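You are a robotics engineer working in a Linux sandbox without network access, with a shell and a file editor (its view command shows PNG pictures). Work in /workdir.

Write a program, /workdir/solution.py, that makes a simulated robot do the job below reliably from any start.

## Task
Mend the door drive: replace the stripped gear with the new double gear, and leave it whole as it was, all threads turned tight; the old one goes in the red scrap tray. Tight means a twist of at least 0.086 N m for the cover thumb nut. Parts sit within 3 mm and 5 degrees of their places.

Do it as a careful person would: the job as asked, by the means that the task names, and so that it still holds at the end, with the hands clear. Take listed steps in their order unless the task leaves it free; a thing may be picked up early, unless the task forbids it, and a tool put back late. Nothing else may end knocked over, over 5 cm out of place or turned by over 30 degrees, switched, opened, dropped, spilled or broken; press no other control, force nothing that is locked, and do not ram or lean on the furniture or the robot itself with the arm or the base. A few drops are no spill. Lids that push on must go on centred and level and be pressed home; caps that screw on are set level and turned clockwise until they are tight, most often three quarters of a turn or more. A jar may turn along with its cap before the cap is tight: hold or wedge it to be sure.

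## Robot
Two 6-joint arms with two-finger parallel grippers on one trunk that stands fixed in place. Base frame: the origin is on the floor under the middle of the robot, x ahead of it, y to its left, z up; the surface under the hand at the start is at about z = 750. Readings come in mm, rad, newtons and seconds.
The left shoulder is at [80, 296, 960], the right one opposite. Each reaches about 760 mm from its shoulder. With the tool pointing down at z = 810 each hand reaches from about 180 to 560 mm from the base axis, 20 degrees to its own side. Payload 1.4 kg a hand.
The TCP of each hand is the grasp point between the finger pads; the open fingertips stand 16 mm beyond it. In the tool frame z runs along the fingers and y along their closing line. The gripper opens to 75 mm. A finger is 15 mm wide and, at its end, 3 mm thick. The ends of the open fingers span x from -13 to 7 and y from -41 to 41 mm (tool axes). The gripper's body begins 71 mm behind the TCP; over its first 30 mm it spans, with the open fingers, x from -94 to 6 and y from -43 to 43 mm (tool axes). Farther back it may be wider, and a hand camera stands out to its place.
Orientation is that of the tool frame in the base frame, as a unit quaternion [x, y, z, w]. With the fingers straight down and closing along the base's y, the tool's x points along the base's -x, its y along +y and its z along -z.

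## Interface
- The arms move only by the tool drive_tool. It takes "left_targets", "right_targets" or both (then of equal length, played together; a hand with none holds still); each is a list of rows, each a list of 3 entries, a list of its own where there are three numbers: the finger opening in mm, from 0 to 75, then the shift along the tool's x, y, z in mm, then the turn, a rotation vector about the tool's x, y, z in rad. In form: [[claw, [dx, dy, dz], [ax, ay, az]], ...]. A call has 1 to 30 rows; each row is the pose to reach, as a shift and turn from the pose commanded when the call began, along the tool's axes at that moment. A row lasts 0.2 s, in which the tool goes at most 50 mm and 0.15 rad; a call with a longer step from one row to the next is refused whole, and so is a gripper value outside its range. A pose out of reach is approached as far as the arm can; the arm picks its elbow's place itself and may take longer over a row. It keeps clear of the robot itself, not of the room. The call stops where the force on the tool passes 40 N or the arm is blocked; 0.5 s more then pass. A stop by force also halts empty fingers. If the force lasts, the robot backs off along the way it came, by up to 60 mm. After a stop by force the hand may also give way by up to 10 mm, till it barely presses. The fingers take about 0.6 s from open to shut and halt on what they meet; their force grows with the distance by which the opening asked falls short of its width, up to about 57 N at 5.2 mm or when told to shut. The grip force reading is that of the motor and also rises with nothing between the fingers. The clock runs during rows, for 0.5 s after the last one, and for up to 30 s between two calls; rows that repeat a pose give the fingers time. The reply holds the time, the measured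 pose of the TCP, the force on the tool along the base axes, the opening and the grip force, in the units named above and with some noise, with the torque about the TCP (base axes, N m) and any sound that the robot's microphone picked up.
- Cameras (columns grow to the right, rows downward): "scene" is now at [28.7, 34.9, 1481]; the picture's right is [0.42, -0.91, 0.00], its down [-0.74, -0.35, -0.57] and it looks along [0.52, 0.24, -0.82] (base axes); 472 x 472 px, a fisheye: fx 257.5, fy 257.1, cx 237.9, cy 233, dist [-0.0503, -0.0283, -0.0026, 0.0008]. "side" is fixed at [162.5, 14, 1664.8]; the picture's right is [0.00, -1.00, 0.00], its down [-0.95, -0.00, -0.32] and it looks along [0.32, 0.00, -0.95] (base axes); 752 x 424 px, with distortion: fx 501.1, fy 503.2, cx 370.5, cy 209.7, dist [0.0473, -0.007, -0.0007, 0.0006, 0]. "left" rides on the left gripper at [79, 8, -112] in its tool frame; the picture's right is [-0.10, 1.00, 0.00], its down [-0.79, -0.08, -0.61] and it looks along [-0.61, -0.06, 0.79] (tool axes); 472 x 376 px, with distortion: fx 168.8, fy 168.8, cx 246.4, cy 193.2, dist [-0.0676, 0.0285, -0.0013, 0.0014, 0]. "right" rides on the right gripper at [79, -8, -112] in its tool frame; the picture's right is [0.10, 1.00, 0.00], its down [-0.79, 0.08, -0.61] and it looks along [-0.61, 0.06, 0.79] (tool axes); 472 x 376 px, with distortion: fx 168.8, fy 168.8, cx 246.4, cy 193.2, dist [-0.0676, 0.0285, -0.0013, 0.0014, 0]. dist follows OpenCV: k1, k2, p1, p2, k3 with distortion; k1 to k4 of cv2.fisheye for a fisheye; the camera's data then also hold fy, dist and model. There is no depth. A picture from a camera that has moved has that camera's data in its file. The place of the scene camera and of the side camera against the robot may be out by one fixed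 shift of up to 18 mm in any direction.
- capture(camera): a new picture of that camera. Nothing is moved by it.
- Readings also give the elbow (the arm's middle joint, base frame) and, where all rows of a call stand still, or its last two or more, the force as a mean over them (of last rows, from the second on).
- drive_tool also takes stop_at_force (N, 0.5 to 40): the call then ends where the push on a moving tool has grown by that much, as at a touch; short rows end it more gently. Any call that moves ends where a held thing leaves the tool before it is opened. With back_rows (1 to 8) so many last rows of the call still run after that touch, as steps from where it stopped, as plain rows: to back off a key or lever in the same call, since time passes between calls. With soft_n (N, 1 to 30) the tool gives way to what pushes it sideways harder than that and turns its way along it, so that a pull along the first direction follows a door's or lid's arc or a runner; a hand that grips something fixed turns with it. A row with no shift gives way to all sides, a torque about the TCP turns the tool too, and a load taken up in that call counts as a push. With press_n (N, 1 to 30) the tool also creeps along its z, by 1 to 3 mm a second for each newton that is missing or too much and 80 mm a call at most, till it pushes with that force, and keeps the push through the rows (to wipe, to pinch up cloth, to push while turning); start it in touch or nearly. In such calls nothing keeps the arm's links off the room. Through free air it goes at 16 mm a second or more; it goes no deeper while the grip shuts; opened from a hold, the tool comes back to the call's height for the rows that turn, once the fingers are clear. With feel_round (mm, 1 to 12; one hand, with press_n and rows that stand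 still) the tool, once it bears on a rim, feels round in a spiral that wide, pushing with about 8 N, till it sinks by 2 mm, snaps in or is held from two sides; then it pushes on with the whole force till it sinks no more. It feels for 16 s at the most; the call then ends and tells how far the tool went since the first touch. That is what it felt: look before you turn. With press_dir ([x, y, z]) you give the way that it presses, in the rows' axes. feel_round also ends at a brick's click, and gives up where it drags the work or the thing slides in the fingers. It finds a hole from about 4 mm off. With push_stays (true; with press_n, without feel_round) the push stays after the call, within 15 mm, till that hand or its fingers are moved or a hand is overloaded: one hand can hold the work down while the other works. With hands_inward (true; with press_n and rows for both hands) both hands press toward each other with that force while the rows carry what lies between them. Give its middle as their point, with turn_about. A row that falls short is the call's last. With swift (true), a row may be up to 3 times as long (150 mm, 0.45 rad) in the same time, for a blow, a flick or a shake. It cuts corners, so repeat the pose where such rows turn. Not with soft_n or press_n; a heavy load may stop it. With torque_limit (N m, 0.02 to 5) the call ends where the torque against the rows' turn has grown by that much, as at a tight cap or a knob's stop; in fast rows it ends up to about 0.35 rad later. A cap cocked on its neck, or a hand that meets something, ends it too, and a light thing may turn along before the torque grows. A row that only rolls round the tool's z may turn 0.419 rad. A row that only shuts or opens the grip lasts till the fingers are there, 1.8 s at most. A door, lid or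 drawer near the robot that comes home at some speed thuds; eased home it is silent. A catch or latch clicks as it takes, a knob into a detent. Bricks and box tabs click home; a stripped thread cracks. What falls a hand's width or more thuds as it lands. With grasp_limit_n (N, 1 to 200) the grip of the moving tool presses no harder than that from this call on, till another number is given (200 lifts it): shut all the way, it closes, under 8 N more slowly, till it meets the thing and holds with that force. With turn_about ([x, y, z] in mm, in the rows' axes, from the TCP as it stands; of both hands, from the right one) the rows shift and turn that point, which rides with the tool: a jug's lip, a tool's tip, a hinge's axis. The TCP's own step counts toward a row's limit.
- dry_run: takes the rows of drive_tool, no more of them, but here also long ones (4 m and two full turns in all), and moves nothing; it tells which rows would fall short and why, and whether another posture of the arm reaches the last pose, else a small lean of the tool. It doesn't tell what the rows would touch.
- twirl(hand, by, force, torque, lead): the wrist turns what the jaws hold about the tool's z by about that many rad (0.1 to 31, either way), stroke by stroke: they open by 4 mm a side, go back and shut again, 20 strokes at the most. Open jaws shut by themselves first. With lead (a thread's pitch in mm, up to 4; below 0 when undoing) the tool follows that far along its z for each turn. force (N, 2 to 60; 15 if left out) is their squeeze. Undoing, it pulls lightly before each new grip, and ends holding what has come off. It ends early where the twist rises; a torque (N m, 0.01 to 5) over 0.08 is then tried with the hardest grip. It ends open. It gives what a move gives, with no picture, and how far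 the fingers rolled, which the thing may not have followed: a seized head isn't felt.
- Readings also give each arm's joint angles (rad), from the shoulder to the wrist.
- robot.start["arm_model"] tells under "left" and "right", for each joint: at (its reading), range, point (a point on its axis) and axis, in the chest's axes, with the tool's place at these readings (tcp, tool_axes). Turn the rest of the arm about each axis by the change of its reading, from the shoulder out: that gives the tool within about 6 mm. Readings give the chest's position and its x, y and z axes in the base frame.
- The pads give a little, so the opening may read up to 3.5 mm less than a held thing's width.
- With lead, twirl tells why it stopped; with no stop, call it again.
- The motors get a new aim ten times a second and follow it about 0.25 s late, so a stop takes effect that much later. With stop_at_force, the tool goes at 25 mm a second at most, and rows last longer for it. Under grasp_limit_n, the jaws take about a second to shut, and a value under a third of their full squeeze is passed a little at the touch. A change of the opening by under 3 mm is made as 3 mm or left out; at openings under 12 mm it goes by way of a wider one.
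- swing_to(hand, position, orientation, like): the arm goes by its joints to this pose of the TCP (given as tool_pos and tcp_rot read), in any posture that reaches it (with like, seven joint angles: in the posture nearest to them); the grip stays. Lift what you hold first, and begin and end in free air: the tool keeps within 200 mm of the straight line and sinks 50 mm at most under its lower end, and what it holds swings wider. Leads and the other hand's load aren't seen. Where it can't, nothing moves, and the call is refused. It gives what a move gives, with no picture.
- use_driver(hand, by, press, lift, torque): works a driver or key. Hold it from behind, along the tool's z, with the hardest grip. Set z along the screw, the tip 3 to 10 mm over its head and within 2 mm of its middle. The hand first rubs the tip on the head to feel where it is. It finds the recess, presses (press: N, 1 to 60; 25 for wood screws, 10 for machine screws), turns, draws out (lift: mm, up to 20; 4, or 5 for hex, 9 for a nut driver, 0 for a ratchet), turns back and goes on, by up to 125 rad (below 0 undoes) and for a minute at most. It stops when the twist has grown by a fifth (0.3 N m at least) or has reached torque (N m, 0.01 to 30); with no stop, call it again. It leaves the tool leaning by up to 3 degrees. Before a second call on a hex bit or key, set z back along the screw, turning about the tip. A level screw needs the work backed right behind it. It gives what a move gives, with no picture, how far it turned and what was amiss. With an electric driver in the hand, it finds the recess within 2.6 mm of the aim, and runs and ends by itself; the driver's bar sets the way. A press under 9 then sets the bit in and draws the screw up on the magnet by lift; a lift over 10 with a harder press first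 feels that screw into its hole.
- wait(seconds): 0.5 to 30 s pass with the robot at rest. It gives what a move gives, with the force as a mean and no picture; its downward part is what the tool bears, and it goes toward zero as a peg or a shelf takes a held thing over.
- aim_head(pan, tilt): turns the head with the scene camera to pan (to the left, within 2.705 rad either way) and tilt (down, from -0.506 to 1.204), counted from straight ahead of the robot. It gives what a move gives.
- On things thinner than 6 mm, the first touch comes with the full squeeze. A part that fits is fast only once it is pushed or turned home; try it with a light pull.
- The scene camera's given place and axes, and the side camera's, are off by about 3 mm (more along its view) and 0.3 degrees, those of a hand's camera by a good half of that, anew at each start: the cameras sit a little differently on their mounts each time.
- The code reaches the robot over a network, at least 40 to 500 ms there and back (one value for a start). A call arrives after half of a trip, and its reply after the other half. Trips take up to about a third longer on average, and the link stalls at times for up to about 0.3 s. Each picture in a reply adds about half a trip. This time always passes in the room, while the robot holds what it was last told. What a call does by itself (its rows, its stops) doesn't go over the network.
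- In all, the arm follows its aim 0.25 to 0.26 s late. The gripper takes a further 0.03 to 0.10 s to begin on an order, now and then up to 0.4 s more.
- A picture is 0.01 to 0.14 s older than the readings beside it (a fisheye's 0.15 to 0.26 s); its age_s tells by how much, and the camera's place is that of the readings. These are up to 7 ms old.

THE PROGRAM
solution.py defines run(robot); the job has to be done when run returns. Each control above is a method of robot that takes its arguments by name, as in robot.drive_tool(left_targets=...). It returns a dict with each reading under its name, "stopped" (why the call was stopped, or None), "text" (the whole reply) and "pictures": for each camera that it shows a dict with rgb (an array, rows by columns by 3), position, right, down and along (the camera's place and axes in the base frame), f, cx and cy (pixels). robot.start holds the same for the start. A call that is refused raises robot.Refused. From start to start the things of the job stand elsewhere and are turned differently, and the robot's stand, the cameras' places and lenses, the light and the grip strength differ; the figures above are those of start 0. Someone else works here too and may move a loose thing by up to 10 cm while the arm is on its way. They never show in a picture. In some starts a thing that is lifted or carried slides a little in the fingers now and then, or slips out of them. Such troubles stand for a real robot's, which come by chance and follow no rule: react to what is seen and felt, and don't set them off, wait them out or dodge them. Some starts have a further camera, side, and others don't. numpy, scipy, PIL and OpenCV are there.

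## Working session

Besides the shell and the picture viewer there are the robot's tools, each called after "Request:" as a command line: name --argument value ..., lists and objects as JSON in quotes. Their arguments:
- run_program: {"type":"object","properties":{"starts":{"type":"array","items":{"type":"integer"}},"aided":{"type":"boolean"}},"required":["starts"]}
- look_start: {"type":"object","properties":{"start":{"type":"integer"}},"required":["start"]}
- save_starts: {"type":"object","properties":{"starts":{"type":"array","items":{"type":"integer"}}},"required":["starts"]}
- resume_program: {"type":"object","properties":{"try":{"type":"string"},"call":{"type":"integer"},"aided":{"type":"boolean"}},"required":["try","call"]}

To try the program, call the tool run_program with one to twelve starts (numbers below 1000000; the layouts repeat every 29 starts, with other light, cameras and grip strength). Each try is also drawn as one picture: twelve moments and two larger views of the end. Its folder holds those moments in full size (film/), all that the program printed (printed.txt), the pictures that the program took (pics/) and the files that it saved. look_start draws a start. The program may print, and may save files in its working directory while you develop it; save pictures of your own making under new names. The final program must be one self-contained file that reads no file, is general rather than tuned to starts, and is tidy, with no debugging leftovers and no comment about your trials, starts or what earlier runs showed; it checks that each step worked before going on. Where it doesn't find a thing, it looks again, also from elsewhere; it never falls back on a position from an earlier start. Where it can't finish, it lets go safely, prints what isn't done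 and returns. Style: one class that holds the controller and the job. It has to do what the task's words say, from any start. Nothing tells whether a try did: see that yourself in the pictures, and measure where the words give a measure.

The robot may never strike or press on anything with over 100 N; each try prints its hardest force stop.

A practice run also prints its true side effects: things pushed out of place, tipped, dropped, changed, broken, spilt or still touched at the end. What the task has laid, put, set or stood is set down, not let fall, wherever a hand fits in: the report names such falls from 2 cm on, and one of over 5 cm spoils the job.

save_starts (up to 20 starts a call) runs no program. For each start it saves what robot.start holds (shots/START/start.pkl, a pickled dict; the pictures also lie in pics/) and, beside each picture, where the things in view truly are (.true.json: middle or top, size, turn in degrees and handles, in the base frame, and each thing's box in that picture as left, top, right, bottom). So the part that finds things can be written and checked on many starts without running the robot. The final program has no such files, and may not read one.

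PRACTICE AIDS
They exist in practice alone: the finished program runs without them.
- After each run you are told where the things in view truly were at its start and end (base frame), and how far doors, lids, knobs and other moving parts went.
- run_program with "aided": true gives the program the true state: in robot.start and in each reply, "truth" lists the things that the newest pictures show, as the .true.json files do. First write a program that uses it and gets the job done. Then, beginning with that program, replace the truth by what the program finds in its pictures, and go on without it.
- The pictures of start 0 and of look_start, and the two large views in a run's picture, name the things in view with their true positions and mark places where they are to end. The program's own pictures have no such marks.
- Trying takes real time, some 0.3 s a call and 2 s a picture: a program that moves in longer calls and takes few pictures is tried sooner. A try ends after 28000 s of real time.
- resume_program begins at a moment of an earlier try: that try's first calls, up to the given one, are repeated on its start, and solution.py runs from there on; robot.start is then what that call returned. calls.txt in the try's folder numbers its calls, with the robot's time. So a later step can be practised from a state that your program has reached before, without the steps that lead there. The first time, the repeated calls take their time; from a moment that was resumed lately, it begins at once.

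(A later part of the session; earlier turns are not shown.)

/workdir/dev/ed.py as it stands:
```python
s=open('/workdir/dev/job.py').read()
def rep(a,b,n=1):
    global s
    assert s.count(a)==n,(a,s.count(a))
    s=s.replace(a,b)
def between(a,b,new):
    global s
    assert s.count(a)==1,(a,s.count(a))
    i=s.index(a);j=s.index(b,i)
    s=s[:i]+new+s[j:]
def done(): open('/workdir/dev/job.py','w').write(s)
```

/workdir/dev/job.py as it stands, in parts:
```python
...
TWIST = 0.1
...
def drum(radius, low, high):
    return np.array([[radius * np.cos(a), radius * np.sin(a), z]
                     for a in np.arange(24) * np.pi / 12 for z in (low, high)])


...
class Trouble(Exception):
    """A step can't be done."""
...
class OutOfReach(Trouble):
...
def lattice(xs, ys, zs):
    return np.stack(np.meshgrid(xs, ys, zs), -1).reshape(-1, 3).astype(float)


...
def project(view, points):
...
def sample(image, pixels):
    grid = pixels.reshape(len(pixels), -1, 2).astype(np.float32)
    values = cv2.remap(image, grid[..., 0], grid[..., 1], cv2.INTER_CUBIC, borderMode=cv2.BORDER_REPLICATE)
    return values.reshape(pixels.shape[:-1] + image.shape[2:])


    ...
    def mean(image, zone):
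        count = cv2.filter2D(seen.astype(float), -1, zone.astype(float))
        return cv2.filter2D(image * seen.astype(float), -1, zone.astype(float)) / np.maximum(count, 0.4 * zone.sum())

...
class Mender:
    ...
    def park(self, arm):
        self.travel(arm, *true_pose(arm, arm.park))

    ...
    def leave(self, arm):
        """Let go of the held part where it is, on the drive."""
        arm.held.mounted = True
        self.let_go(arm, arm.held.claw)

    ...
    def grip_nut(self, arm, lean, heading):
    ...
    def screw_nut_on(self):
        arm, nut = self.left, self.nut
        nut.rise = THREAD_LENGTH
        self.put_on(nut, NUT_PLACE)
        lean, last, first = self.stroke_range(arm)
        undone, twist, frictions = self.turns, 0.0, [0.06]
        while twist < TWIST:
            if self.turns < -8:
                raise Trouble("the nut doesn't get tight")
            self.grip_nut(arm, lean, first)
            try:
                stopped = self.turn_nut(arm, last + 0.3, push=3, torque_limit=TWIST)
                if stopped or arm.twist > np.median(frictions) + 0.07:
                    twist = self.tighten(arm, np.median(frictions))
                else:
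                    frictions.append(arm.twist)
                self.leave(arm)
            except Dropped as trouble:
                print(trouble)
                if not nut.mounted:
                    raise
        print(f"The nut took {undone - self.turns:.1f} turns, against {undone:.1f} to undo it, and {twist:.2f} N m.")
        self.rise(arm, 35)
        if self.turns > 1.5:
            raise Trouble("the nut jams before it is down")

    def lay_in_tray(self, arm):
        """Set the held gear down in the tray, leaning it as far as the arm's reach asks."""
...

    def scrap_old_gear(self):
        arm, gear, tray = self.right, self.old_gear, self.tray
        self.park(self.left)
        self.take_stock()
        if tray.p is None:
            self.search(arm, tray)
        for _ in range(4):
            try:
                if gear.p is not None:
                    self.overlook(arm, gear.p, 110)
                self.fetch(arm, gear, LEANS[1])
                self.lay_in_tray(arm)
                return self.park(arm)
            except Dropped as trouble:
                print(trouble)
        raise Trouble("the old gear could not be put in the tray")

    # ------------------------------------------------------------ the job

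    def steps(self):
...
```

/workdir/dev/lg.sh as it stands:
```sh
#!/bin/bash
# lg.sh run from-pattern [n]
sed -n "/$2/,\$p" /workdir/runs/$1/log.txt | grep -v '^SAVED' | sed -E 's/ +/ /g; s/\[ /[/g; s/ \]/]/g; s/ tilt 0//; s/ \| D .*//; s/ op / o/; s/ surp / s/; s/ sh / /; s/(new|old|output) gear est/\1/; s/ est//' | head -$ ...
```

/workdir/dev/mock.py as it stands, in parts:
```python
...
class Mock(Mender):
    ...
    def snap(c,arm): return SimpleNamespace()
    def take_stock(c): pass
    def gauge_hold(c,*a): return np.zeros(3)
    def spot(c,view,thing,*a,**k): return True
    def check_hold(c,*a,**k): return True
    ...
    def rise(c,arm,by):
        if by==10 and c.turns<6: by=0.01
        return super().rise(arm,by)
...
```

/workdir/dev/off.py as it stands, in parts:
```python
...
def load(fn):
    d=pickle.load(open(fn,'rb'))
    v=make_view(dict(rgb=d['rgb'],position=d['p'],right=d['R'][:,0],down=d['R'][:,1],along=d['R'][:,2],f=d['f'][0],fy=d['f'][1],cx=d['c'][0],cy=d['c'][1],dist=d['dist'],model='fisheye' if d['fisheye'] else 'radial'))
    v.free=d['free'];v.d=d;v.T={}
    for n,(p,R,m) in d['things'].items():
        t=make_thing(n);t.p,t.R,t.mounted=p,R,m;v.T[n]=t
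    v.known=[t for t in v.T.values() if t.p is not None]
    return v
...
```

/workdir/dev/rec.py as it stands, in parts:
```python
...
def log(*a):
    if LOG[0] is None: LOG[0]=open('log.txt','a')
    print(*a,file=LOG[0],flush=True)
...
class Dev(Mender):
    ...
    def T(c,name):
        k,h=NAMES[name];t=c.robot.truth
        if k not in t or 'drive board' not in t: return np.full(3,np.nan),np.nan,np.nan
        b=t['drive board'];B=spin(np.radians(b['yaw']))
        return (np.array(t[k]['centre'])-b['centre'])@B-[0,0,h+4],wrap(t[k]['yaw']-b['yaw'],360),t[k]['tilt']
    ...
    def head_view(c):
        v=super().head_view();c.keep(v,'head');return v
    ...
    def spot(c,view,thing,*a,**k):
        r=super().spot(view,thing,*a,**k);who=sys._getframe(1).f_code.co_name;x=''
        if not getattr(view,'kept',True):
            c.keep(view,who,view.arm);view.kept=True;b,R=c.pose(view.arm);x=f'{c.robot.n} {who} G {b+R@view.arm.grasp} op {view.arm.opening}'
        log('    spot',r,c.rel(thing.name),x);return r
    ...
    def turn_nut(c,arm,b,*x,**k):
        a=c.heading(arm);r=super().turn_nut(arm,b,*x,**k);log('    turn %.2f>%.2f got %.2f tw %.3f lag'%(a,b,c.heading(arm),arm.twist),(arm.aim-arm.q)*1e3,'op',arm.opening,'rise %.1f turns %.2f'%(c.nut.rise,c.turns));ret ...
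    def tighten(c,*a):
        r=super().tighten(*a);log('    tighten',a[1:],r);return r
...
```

```bash
cd /workdir; dev/lg.sh 018_start8 '== screw the nut' 120 170
```

```text
===== screw the nut tight
246 468s close_in G [-48.7 -68.5 31.9] h -0.12 s[-0.3 -0.4 0.8] 0.83 0.77 o37.7 | nut [-47.5 -67.8 -1.8] 0.1 true [-46.7 -65.1 -0.5] -107
 spot True nut [-47.6 -67. -0.9] 0.1 true [-46.7 -65.1 -0.5] -107 
 spot False nut [-47.6 -67. -0.9] 0.1 true [-46.7 -65.1 -0.5] -107 248 close_in G [-50.3 -67.1 17.1] o37.7
251 474s close_in G [-47.9 -66.8 33.2] h -0.12 s[-0.2 0.4 0.4] 0.86 0.80 o37.7 | nut [-47.6 -67. -0.9] 0.1 true [-46.7 -65.1 -0.5] -107
 spot True nut [-45.7 -67.4 -3.4] 0.1 true [-46.7 -65.1 -0.5] -107 
 spot True nut [-48.1 -69.1 -1.] 0.1 true [-46.7 -65.1 -0.5] -107 253 close_in G [-47.4 -68.8 16.3] o37.7
 spot True nut [-46.8 -69.6 -2.7] 0.1 true [-46.7 -65.1 -0.5] -107 255 close_in G [-50.2 -70.6 7.4] o37.7
 spot True nut [-48.2 -68.5 -2.2] 0.1 true [-46.7 -65.1 -0.5] -107 257 close_in G [-46.4 -69.7 5.8] o37.7
 spot False nut [-48.1 -68.3 -2.2] -6.8 true [-46.7 -65.1 0.5] -110 tilt 1 260 grasp G [-51.4 -67.9 7.2] o16.8
262 488s thread_on G [-4.6 28.1 107.4] h -0.00 s[-0.2 -1.4 0.3] 0.99 0.98 o16.8 | nut [-1.4 28.1 97.9] -0.2 true [-1.4 31.1 96.5] -104 tilt 1
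264 490s thread_on G [-4.8 29.3 92.9] h -0.00 s[0.1 -0.1 0.1] 0.96 0.93 o16.8 | nut [-1.5 29.4 83.4] -0.0 true [-0.7 31.8 82.5] -104 tilt 1
267 493s thread_on G [-3.7 32.5 86.6] h 0.01 s[-0.3 2.4 0.6] 0.98 0.96 o16.6 | nut [-0.3 32.5 77.2] 0.4 true [-0.7 34.6 76.5] -104 tilt 1
 gauge [1. -0.1 -1.2]
269 496s thread_on G [-4.4 28.6 86.3] h 0.00 s[0.1 0.3 -0.] 0.99 0.99 o16.6 | nut [-0. 28.6 75.6] 0.2 true [-1.4 31.1 76.5] -105 tilt 1
271 498s thread_on G [-4.3 28.3 85.9] h 0.01 s[0. 0.2 -0.1] 1.00 1.00 o16.6 | nut [0. 28.3 75.4] 0.4 true [-0.7 30.4 76.5] -105 tilt 2
273 500s thread_on G [-3.1 27.8 85.7] h 0.01 s[-0. -0.2 -0.] 1.00 1.00 o16.6 | nut [1.3 27.8 75.3] 0.3 true [0. 29.7 75.5] -105 tilt 2
276 504s thread_on G [-6.4 27.3 81.5] h 0.00 s[-0.5 0.5 0.1] 0.97 0.94 o16.6 | nut [-2.1 27.3 71.3] 0.3 true [-2.8 29.7 71.5] -105
279 510s swing G [-0.8 28.1 80.5] h 2.04 s[-0.4 -0.2 0.3] 1.00 1.00 o38.4 | nut [0.2 28.3 71.5] 0.0 true [-2.8 29.7 71.5] -105
281 512s grasp G [-1.4 27.9 80.5] h 2.04 s[-0. 0. -0.] 1.00 1.00 o16.6 | nut [0.2 28.3 71.5] 0.0 true [-2.8 29.7 71.5] -105
 turn 2.04>-1.46 got -1.46 tw -0.026 lag [2.1 14.6 0.7 -6.3 10.1 -6.8] o16.3 rise 4.1 turns 5.49
285 531s swing G [0.3 28.3 79.7] h 2.04 s[0.3 0.2 0.2] 0.99 0.99 o38.4 | nut [0.2 28.4 71.1] 0.0 true [-2.8 29.7 71.5] 60
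287 534s grasp G [-0.9 28.9 79.7] h 2.05 s[-0.6 0. -0.2] 0.99 0.99 o17.0 | nut [0.2 28.4 71.1] 0.1 true [-2.8 29.7 71.5] 60
 turn 2.05>-1.46 got -1.45 tw 0.036 lag [2.1 18.2 -5.2 1.2 9.6 -13.6] o16.8 rise 3.6 turns 4.93
291 552s swing G [0.1 28.3 79.5] h 2.04 s[0.7 -0.1 -0.1] 0.99 1.00 o37.9 | nut [0.2 28.5 70.6] 0.0 true [-2.8 29.7 70.5] -143
293 555s grasp G [-0.1 28.3 79.5] h 2.04 s[0. -0. -0.1] 1.00 1.00 o16.8 | nut [0.2 28.5 70.6] 0.1 true [-2.8 29.7 70.5] -143
 turn 2.04>-1.46 got -1.45 tw 0.059 lag [2.6 15.5 0.3 -4.5 12.2 -11.] o16.3 rise 3.2 turns 4.38
297 574s swing G [-0.1 28.1 78.8] h 2.04 s[-0.2 -0.1 0.1] 1.00 1.00 o38.4 | nut [0.2 28.6 70.2] 0.1 true [-2.8 29.7 70.5] 24
299 576s grasp G [-0.2 29. 79.] h 2.05 s[-0.2 0.3 -0.2] 1.00 1.00 o17.0 | nut [0.2 28.6 70.2] 0.0 true [-2.8 29.7 70.5] 24
 turn 2.05>-1.46 got -1.45 tw 0.032 lag [0.6 18.1 -4.1 -0.3 7.2 -14.9] o16.8 rise 2.7 turns 3.82
303 594s swing G [-0. 28.3 78.6] h 2.05 s[-0.2 -0.1 -0.] 1.00 1.00 o37.9 | nut [0.2 28.7 69.7] 0.1 true [-2.8 29.7 69.5] -179
305 596s grasp G [0.1 28.7 78.9] h 2.05 s[-0.2 0.3 0.2] 0.99 0.99 o16.8 | nut [0.2 28.7 69.7] 0.0 true [-2.8 29.7 69.5] -179
 turn 2.05>-1.46 got -1.45 tw -0.037 lag [2.1 16.6 -1.6 -3.6 11. -11.5] o16.3 rise 2.3 turns 3.26
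309 615s swing G [-0.2 29.7 78.4] h 2.04 s[0.6 0.3 0.4] 1.00 1.00 o38.4 | nut [0.2 28.7 69.3] 0.1 true [-2.8 29.7 69.5] -13
311 618s grasp G [-0.3 29.7 78.1] h 2.05 s[-0.1 0.2 -0.2] 0.99 1.00 o16.8 | nut [0.2 28.8 69.3] 0.1 true [-2.8 29.7 69.5] -13
 turn 2.05>-1.46 got -1.45 tw 0.076 lag [1.2 14.9 2.1 -6.2 9.8 -12.3] o16.8 rise 1.8 turns 2.70
315 637s swing G [-0.5 28.3 76.9] h 2.04 s[0.2 -0. -0.] 0.99 1.00 o37.9 | nut [0.2 28.9 68.8] 0.0 true [-2.8 29.7 69.5] 145
317 640s grasp G [0.3 28.7 77.6] h 2.05 s[-0.2 -0.2 0.1] 1.00 1.00 o16.8 | nut [0.2 28.9 68.8] 0.1 true [-2.8 29.7 69.5] 145
 turn 2.05>-1.46 got -1.45 tw 0.086 lag [1.8 15.9 0.4 -4.5 10.8 -13.5] o16.3 rise 1.4 turns 2.15
321 659s swing G [-1.1 29.3 77.5] h 2.04 s[0.1 0. -0.2] 1.00 1.00 o38.4 | nut [0.2 28.9 68.4] 0.1 true [-2.8 29.7 68.5] -48
323 662s grasp G [-0.2 29.7 77.] h 2.04 s[-0.2 -0. -0.] 0.98 1.00 o16.8 | nut [0.2 29. 68.4] 0.1 true [-2.8 29.7 68.5] -48
 turn 2.04>-1.46 got -1.45 tw 0.089 lag [1.1 15.4 1. -5.6 9.3 -12.3] o16.8 rise 0.9 turns 1.59
327 680s swing G [-0. 29.9 77.3] h 2.04 s[0.2 0.2 0.1] 0.97 0.99 o37.9 | nut [0.2 29. 67.9] 0.1 true [-2.8 29.7 68.5] 110
329 682s grasp G [-0.3 30. 77.2] h 2.05 s[0. -0. -0.1] 0.99 1.00 o16.6 | nut [0.2 29. 67.9] 0.1 true [-2.8 29.7 68.5] 110
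 turn 2.05>-1.46 got -1.45 tw 0.048 lag [0.2 17.1 -1.6 -2.6 10. -13.4] o16.3 rise 0.5 turns 1.03
333 701s swing G [-0.1 29.2 76.1] h 2.04 s[0.3 -0.2 -0.2] 0.99 1.00 o38.4 | nut [0.2 29.1 67.5] 0.1 true [-2.8 29.7 67.5] -84
335 704s grasp G [-0. 29.5 76.1] h 2.05 s[-0.3 0.3 0.1] 0.97 1.00 o16.8 | nut [0.2 29.1 67.5] 0.1 true [-2.8 29.7 67.5] -84
 turn 2.05>-1.46 got -1.45 tw 0.082 lag [1.1 18.1 -2.6 -1. 9.5 -12.7] o16.8 rise 0.0 turns 0.47
339 723s swing G [-0.1 29.6 75.2] h 2.05 s[0.2 0. 0.1] 0.97 1.00 o37.9 | nut [0.1 29.2 67.] 0.1 true [-2.8 29.7 67.5] 73
341 726s grasp G [0.1 29.6 75.2] h 2.05 s[-0.3 -0. -0.1] 1.00 1.00 o16.8 | nut [0.2 29.2 67.] 0.1 true [-2.8 29.7 67.5] 73
 STOP 342 stopped in row 25 (left hand): the torque grew by the amount asked; the commanded pose is now the measured one
 TEXT 342 stopped in row 25 (left hand): the torque grew by the amount asked; the commanded pose is now the measured one
 turn 2.05>-1.46 got -1.07 tw -0.047 lag [0. 0. 0. 0. 0. 0.] o16.3 rise 0.0 turns -0.02
 turn -1.07>-1.15 got -1.13 tw 0.116 lag [-1.4 17.3 -8.1 10.2 4.9 -34.1] o16.1 rise 0.0 turns -0.03
 turn -1.13>-1.21 got -1.18 tw 0.194 lag [-2.1 17.9 -9.5 13.3 3.8 -41.2] o16.1 rise 0.0 turns -0.04
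 turn -1.19>-1.27 got -1.24 tw 0.218 lag [-0.4 18.5 -11. 14.1 8.1 -37.6] o16.1 rise 0.0 turns -0.05
 tighten (np.float64(0.05908448486339109),) 0.1298220145898859
 nut [-2.8 29.7 66.5] -107 0 | cover [-2.1 30.4 33.] 0 0 | output gear [-2.1 29. 43.] 2 0 | old gear [116. -4.2 -0.5] 0 0 | new gear [-27.6 29. 35.5] -161 0 | drive [-2.8
===== put the stripped gear in the tray
 spot True tray [208.8 63.9 -0.] 3.6 true [205.1 62.2 0.] 0 (old) 
361 773s overlook G [127.7 -15.6 105.5] h 0.22 s[9.2 -9.8 -3.] 1.00 1.00 o74.9 | nut [-2.9 30.1 67.] 0.2 true [-2.8 29.7 66.5] -107
363 778s close_in G [123.3 -10.6 42.5] h 1.40 s[3.8 -3.3 -1.3] 0.71 0.67 o32.4 | old [119.6 -5.2 -0.8] -0.1 true [116. -4.2 -0.5] 0
 spot True old [117.3 -5.4 -0.9] -0.1 true [116. -4.2 -0.5] 0 
 spot True old [116.7 -6.3 1.2] -0.1 true [116. -4.2 -0.5] 0 365 close_in G [116.9 -7.8 28.] o32.4
 spot True old [116.4 -7.1 0.7] -0.1 true [116. -4.2 -0.5] 0 367 close_in G [116.5 -7.2 20.] o32.4
 spot True old [115.8 -6.2 -0.1] 80.2 true [115.3 -3.5 -0.5] 0 369 grasp G [116.5 -7.6 19.5] o10.8
371 790s lay_in_tray G [204.4 49.5 48.1] h 1.28 s[-1. -0.1 -3.8] 0.71 0.45 o10.8 | old [203.6 48.1 26.] 73.1 true [200.1 50.2 30.5] -7 tilt 9
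 spot True tray [207.7 66.6 -3.2] 0.9 true [205.1 62.2 0.] 0 
 set_down 372 lag -5.0 Fz 4.6 z 0.7
 set_down 373 lag -0.5 Fz 1.3 z 1.3
 set_down 374 lag 1.9 Fz 4.1 z -0.4
 set_down 375 lag 5.4 Fz 2.5 z -0.8
 nut [-2.8 29.7 66.5] -107 0 | cover [-2.1 30.4 33.] 0 0 | output gear [-2.1 29. 43.] 2 0 | old gear [205.8 58.7 3.5] -8 0 | new gear [-27.6 29. 35.5] -161 0 | drive [-2.
```

View /workdir/runs/018_start8/film.png

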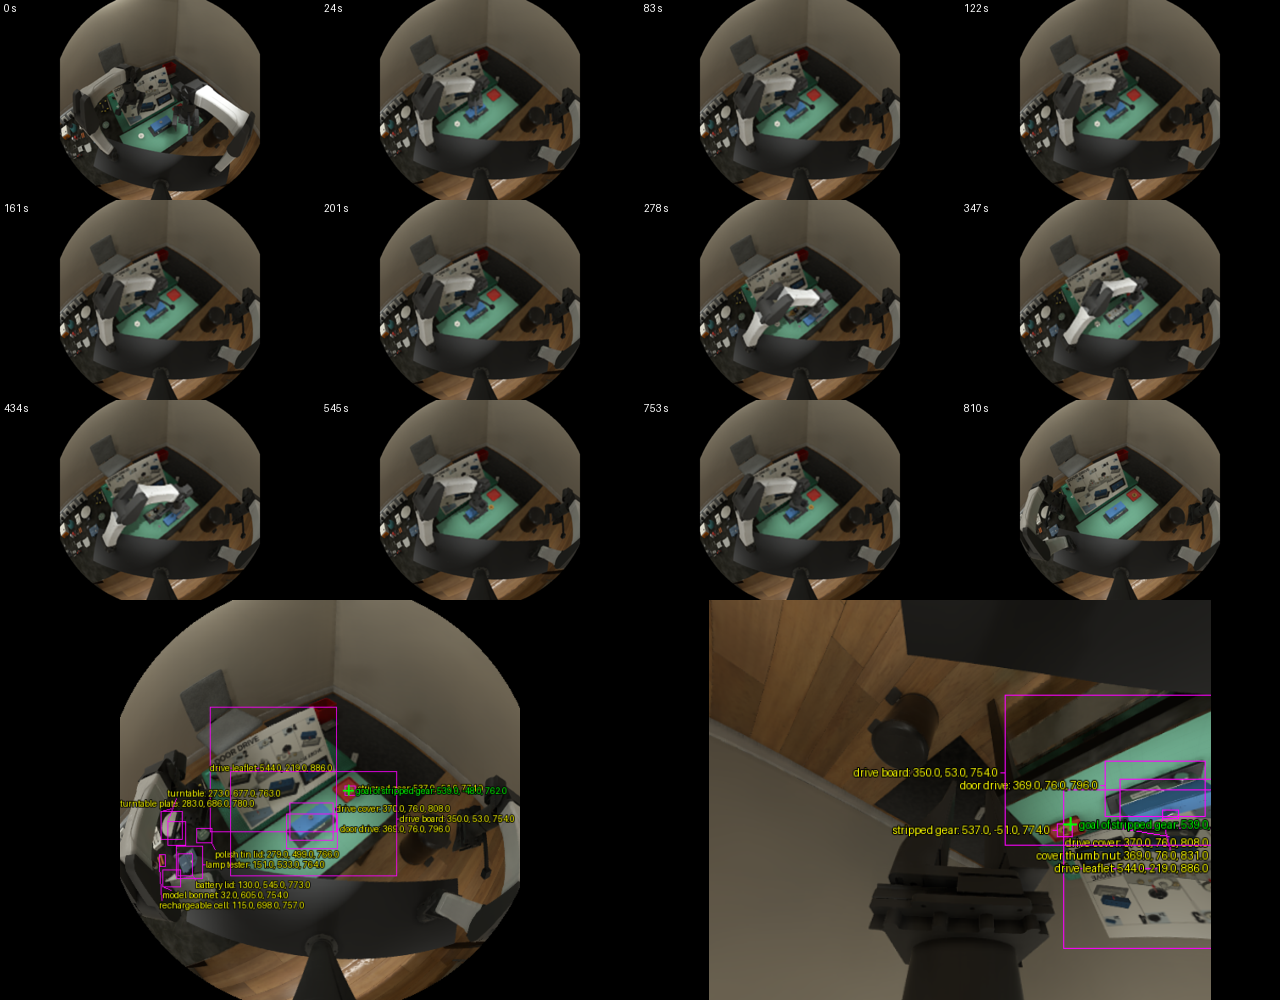

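```bash
cd /workdir/dev; cat > e3.py <<'E'
from ed import *
rep('''        undone, twist, frictions = self.turns, 0.0, [0.06]
        while twist < TWIST:
            if self.turns < -8:
                raise Trouble("the nut doesn't get tight")
            self.grip_nut(arm, lean, first)
            try:
                stopped = self.turn_nut(arm, last + 0.3, push=3, torque_limit=TWIST)
                if stopped or arm.twist > np.median(frictions) + 0.07:
                    twist = self.tighten(arm, np.median(frictions))
                else:
                    frictions.append(arm.twist)
                self.leave(arm)
            except Dropped as trouble:
                print(trouble)
                if not nut.mounted:
                    raise
        print(f"The nut took {undone - self.turns:.1f} turns, against {undone:.1f} to undo it, and {twist:.2f} N m.")
        self.rise(arm, 35)
        if self.turns > 1.5:
''','''        undone, twist, frictions = self.turns, 0.0, [0.06]
        for _ in range(int(10 * 2 * np.pi / (first - last - 0.3))):
            self.grip_nut(arm, lean, first)
            try:
                stopped = self.turn_nut(arm, last + 0.3, push=3, torque_limit=TWIST)
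                if stopped or arm.twist > np.median(frictions) + 0.07:
                    twist = self.tighten(arm, np.median(frictions))
                else:
                    frictions.append(arm.twist)
                self.leave(arm)
            except Dropped as trouble:
                print(trouble)
                nut.mounted = True
            if twist > TWIST:
                break
        print(f"The nut took {undone - self.turns:.1f} turns, against {undone:.1f} to undo it, and {twist:.2f} N m.")
        self.rise(arm, 35)
        if twist < TWIST:
            raise Trouble("the nut doesn't get tight")
        if self.turns > 1.5:
''')
rep('''                self.lay_in_tray(arm)
                return self.park(arm)
            except Dropped as trouble:
                print(trouble)
''','''                self.lay_in_tray(arm)
            except Dropped as trouble:
                print(trouble)
            self.park(arm)
            if self.gear_in_tray():
                return
            gear.p = None
''')
rep('''    def scrap_old_gear(self):''','''    def gear_in_tray(self):
        """Whether the head camera sees a patch of the gear's size inside the tray's red."""
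        view, tray = self.head_view(), self.tray
        self.spot(view, tray)
        centres = lattice(np.arange(-27, 28, 3), np.arange(-21, 22, 3), [8]) @ tray.R.T + tray.p
        red = sample(view.red[0], project(view, centres[:, None] + drum(12, 0, 0))).mean(1)
        return red.min() < 0.3 < red.max()

    def scrap_old_gear(self):''')
done()
E
python e3.py; python - <<'E'
s=open('/workdir/dev/mock.py').read()
s=s.replace("    def take_stock(c): pass\n","    def take_stock(c): pass\n    def gear_in_tray(c): return True\n")
open('/workdir/dev/mock.py','w').write(s)
s=open('/workdir/dev/rec.py').read()
s=s.replace("    def tighten(c","    def gear_in_tray(c):\n        r=super().gear_in_tray();log('    in tray',r);return r\n    def tighten(c")
open('/workdir/dev/rec.py','w').write(s)
E
python mock.py 3 | cut -c1-200; python - <<'E'
from off import *
import os
# the check must say "no" on every empty tray
for fn in sorted(glob.glob('/workdir/runs/01[4-8]_*/views/*head*'))[::3]:
    v=load(fn);tray=v.T['tray']
    if tray.p is None: continue
    centres = lattice(np.arange(-27, 28, 3), np.arange(-21, 22, 3), [8]) @ tray.R.T + tray.p
    red = sample(v.red[0], project(v, centres[:, None] + drum(12, 0, 0))).mean(1)
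    print(fn.split('/')[3][4:],'%.2f %.2f;'%(red.min(),red.max()),end=' ')
E
```

```text
3 t 710 calls 254 cpu 9 new [-140.   -2.] nut h-0.0 l12 @-141,73 cov h-0.0 l12 @8,-79 out h-0.0 l12 @-201,83 old h-0.0 l12 @-129,-75 new h-0.0 l12 out h0.0 l12 cov h-0.0 l12 nut h-0.0 l12 old h2.6 l19
    room {('take off the nut', 'old gear'): 2.4, ('take out the outpu', 'old gear'): 2.6, ('fit the output gea', 'new gear'): 0.0, ('put the stripped g', 'tray'): 0.0}
start0 1.00 1.00; start0 1.00 1.00; start1 1.00 1.00; start1 1.00 1.00; start1 1.00 1.00; start10 1.00 1.00; start10 0.70 1.01; start10 0.80 1.01; start13 -0.02 1.01; start13 1.00 1.00; start16 1.00 1.00; start16 1.00 1.00; start16 1.00 1.00; start18 1.00 1.00; start18 1.00 1.00; start18 1.00 1.00; start22 1.00 1.00; start22 1.00 1.00; start22 1.00 1.00; start28 1.00 1.01; start28 1.00 1.00; start3 1.00 1.00; start3 1.00 1.00; start3 1.00 1.00; start5 0.32 1.01; start5 1.00 1.00; start5 1.00 1.00; start9 1.00 1.00; start9 1.00 1.00; start17 1.00 1.00; start17 1.00 1.00; start17 1.00 1.00; start19 1.00 1.00; start19 1.00 1.00; start4 0.46 1.01; start4 1.00 1.00; start8 0.93 1.01; start8 1.00 1.00; 
```

```bash
cd /workdir && ls dev dev/snap runs | head -120 && cat dev/snap/sol_wrapper.py && wc -l dev/job.py
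```

```text
dev:
__pycache__
b1.py
b1_0.pkl
b1_1.pkl
b1r.py
b1v.py
b2v.py
b3.py
bund.pkl
core.py
core_old.py
devt.py
ds.pkl
ds.py
e1.py
e2.py
e3.py
ed.py
exp.py
holds.pkl
job.py
job_v1.py
lg.sh
mock.py
n1.py
n2.py
off.py
pk.py
rec.py
show.py
snap
t1.py
t10.py
t11.py
t12.py
t13.py
t14.py
t15.py
t16.py
t17.py
t2.py
t3.py
t4.py
t5.py
t6.py
t7.py
t8.py
t9.py
t_scene.py

dev/snap:
job_014.py
job_017.py
sol_wrapper.py

runs:
003_start3
004_start0
004_start3
005_start3
006_start3
007_start3
008_start3
009_start3
010_start3
011_start0
011_start3
011_start5
011_start8
012_start0
012_start22
012_start3
012_start5
013_start1
013_start2
013_start26
013_start7
014_start0
014_start1
014_start10
014_start13
014_start16
014_start18
014_start22
014_start26
014_start28
014_start3
014_start5
014_start9
015_start0
016_start0
017_start17
017_start19
017_start4
017_start8
018_start8
import sys;sys.path.insert(0,'/workdir/dev')
from rec import *
def run(robot):
    c=Dev(Rec(robot));c.target='nut';c.run()
1384 dev/job.py
```

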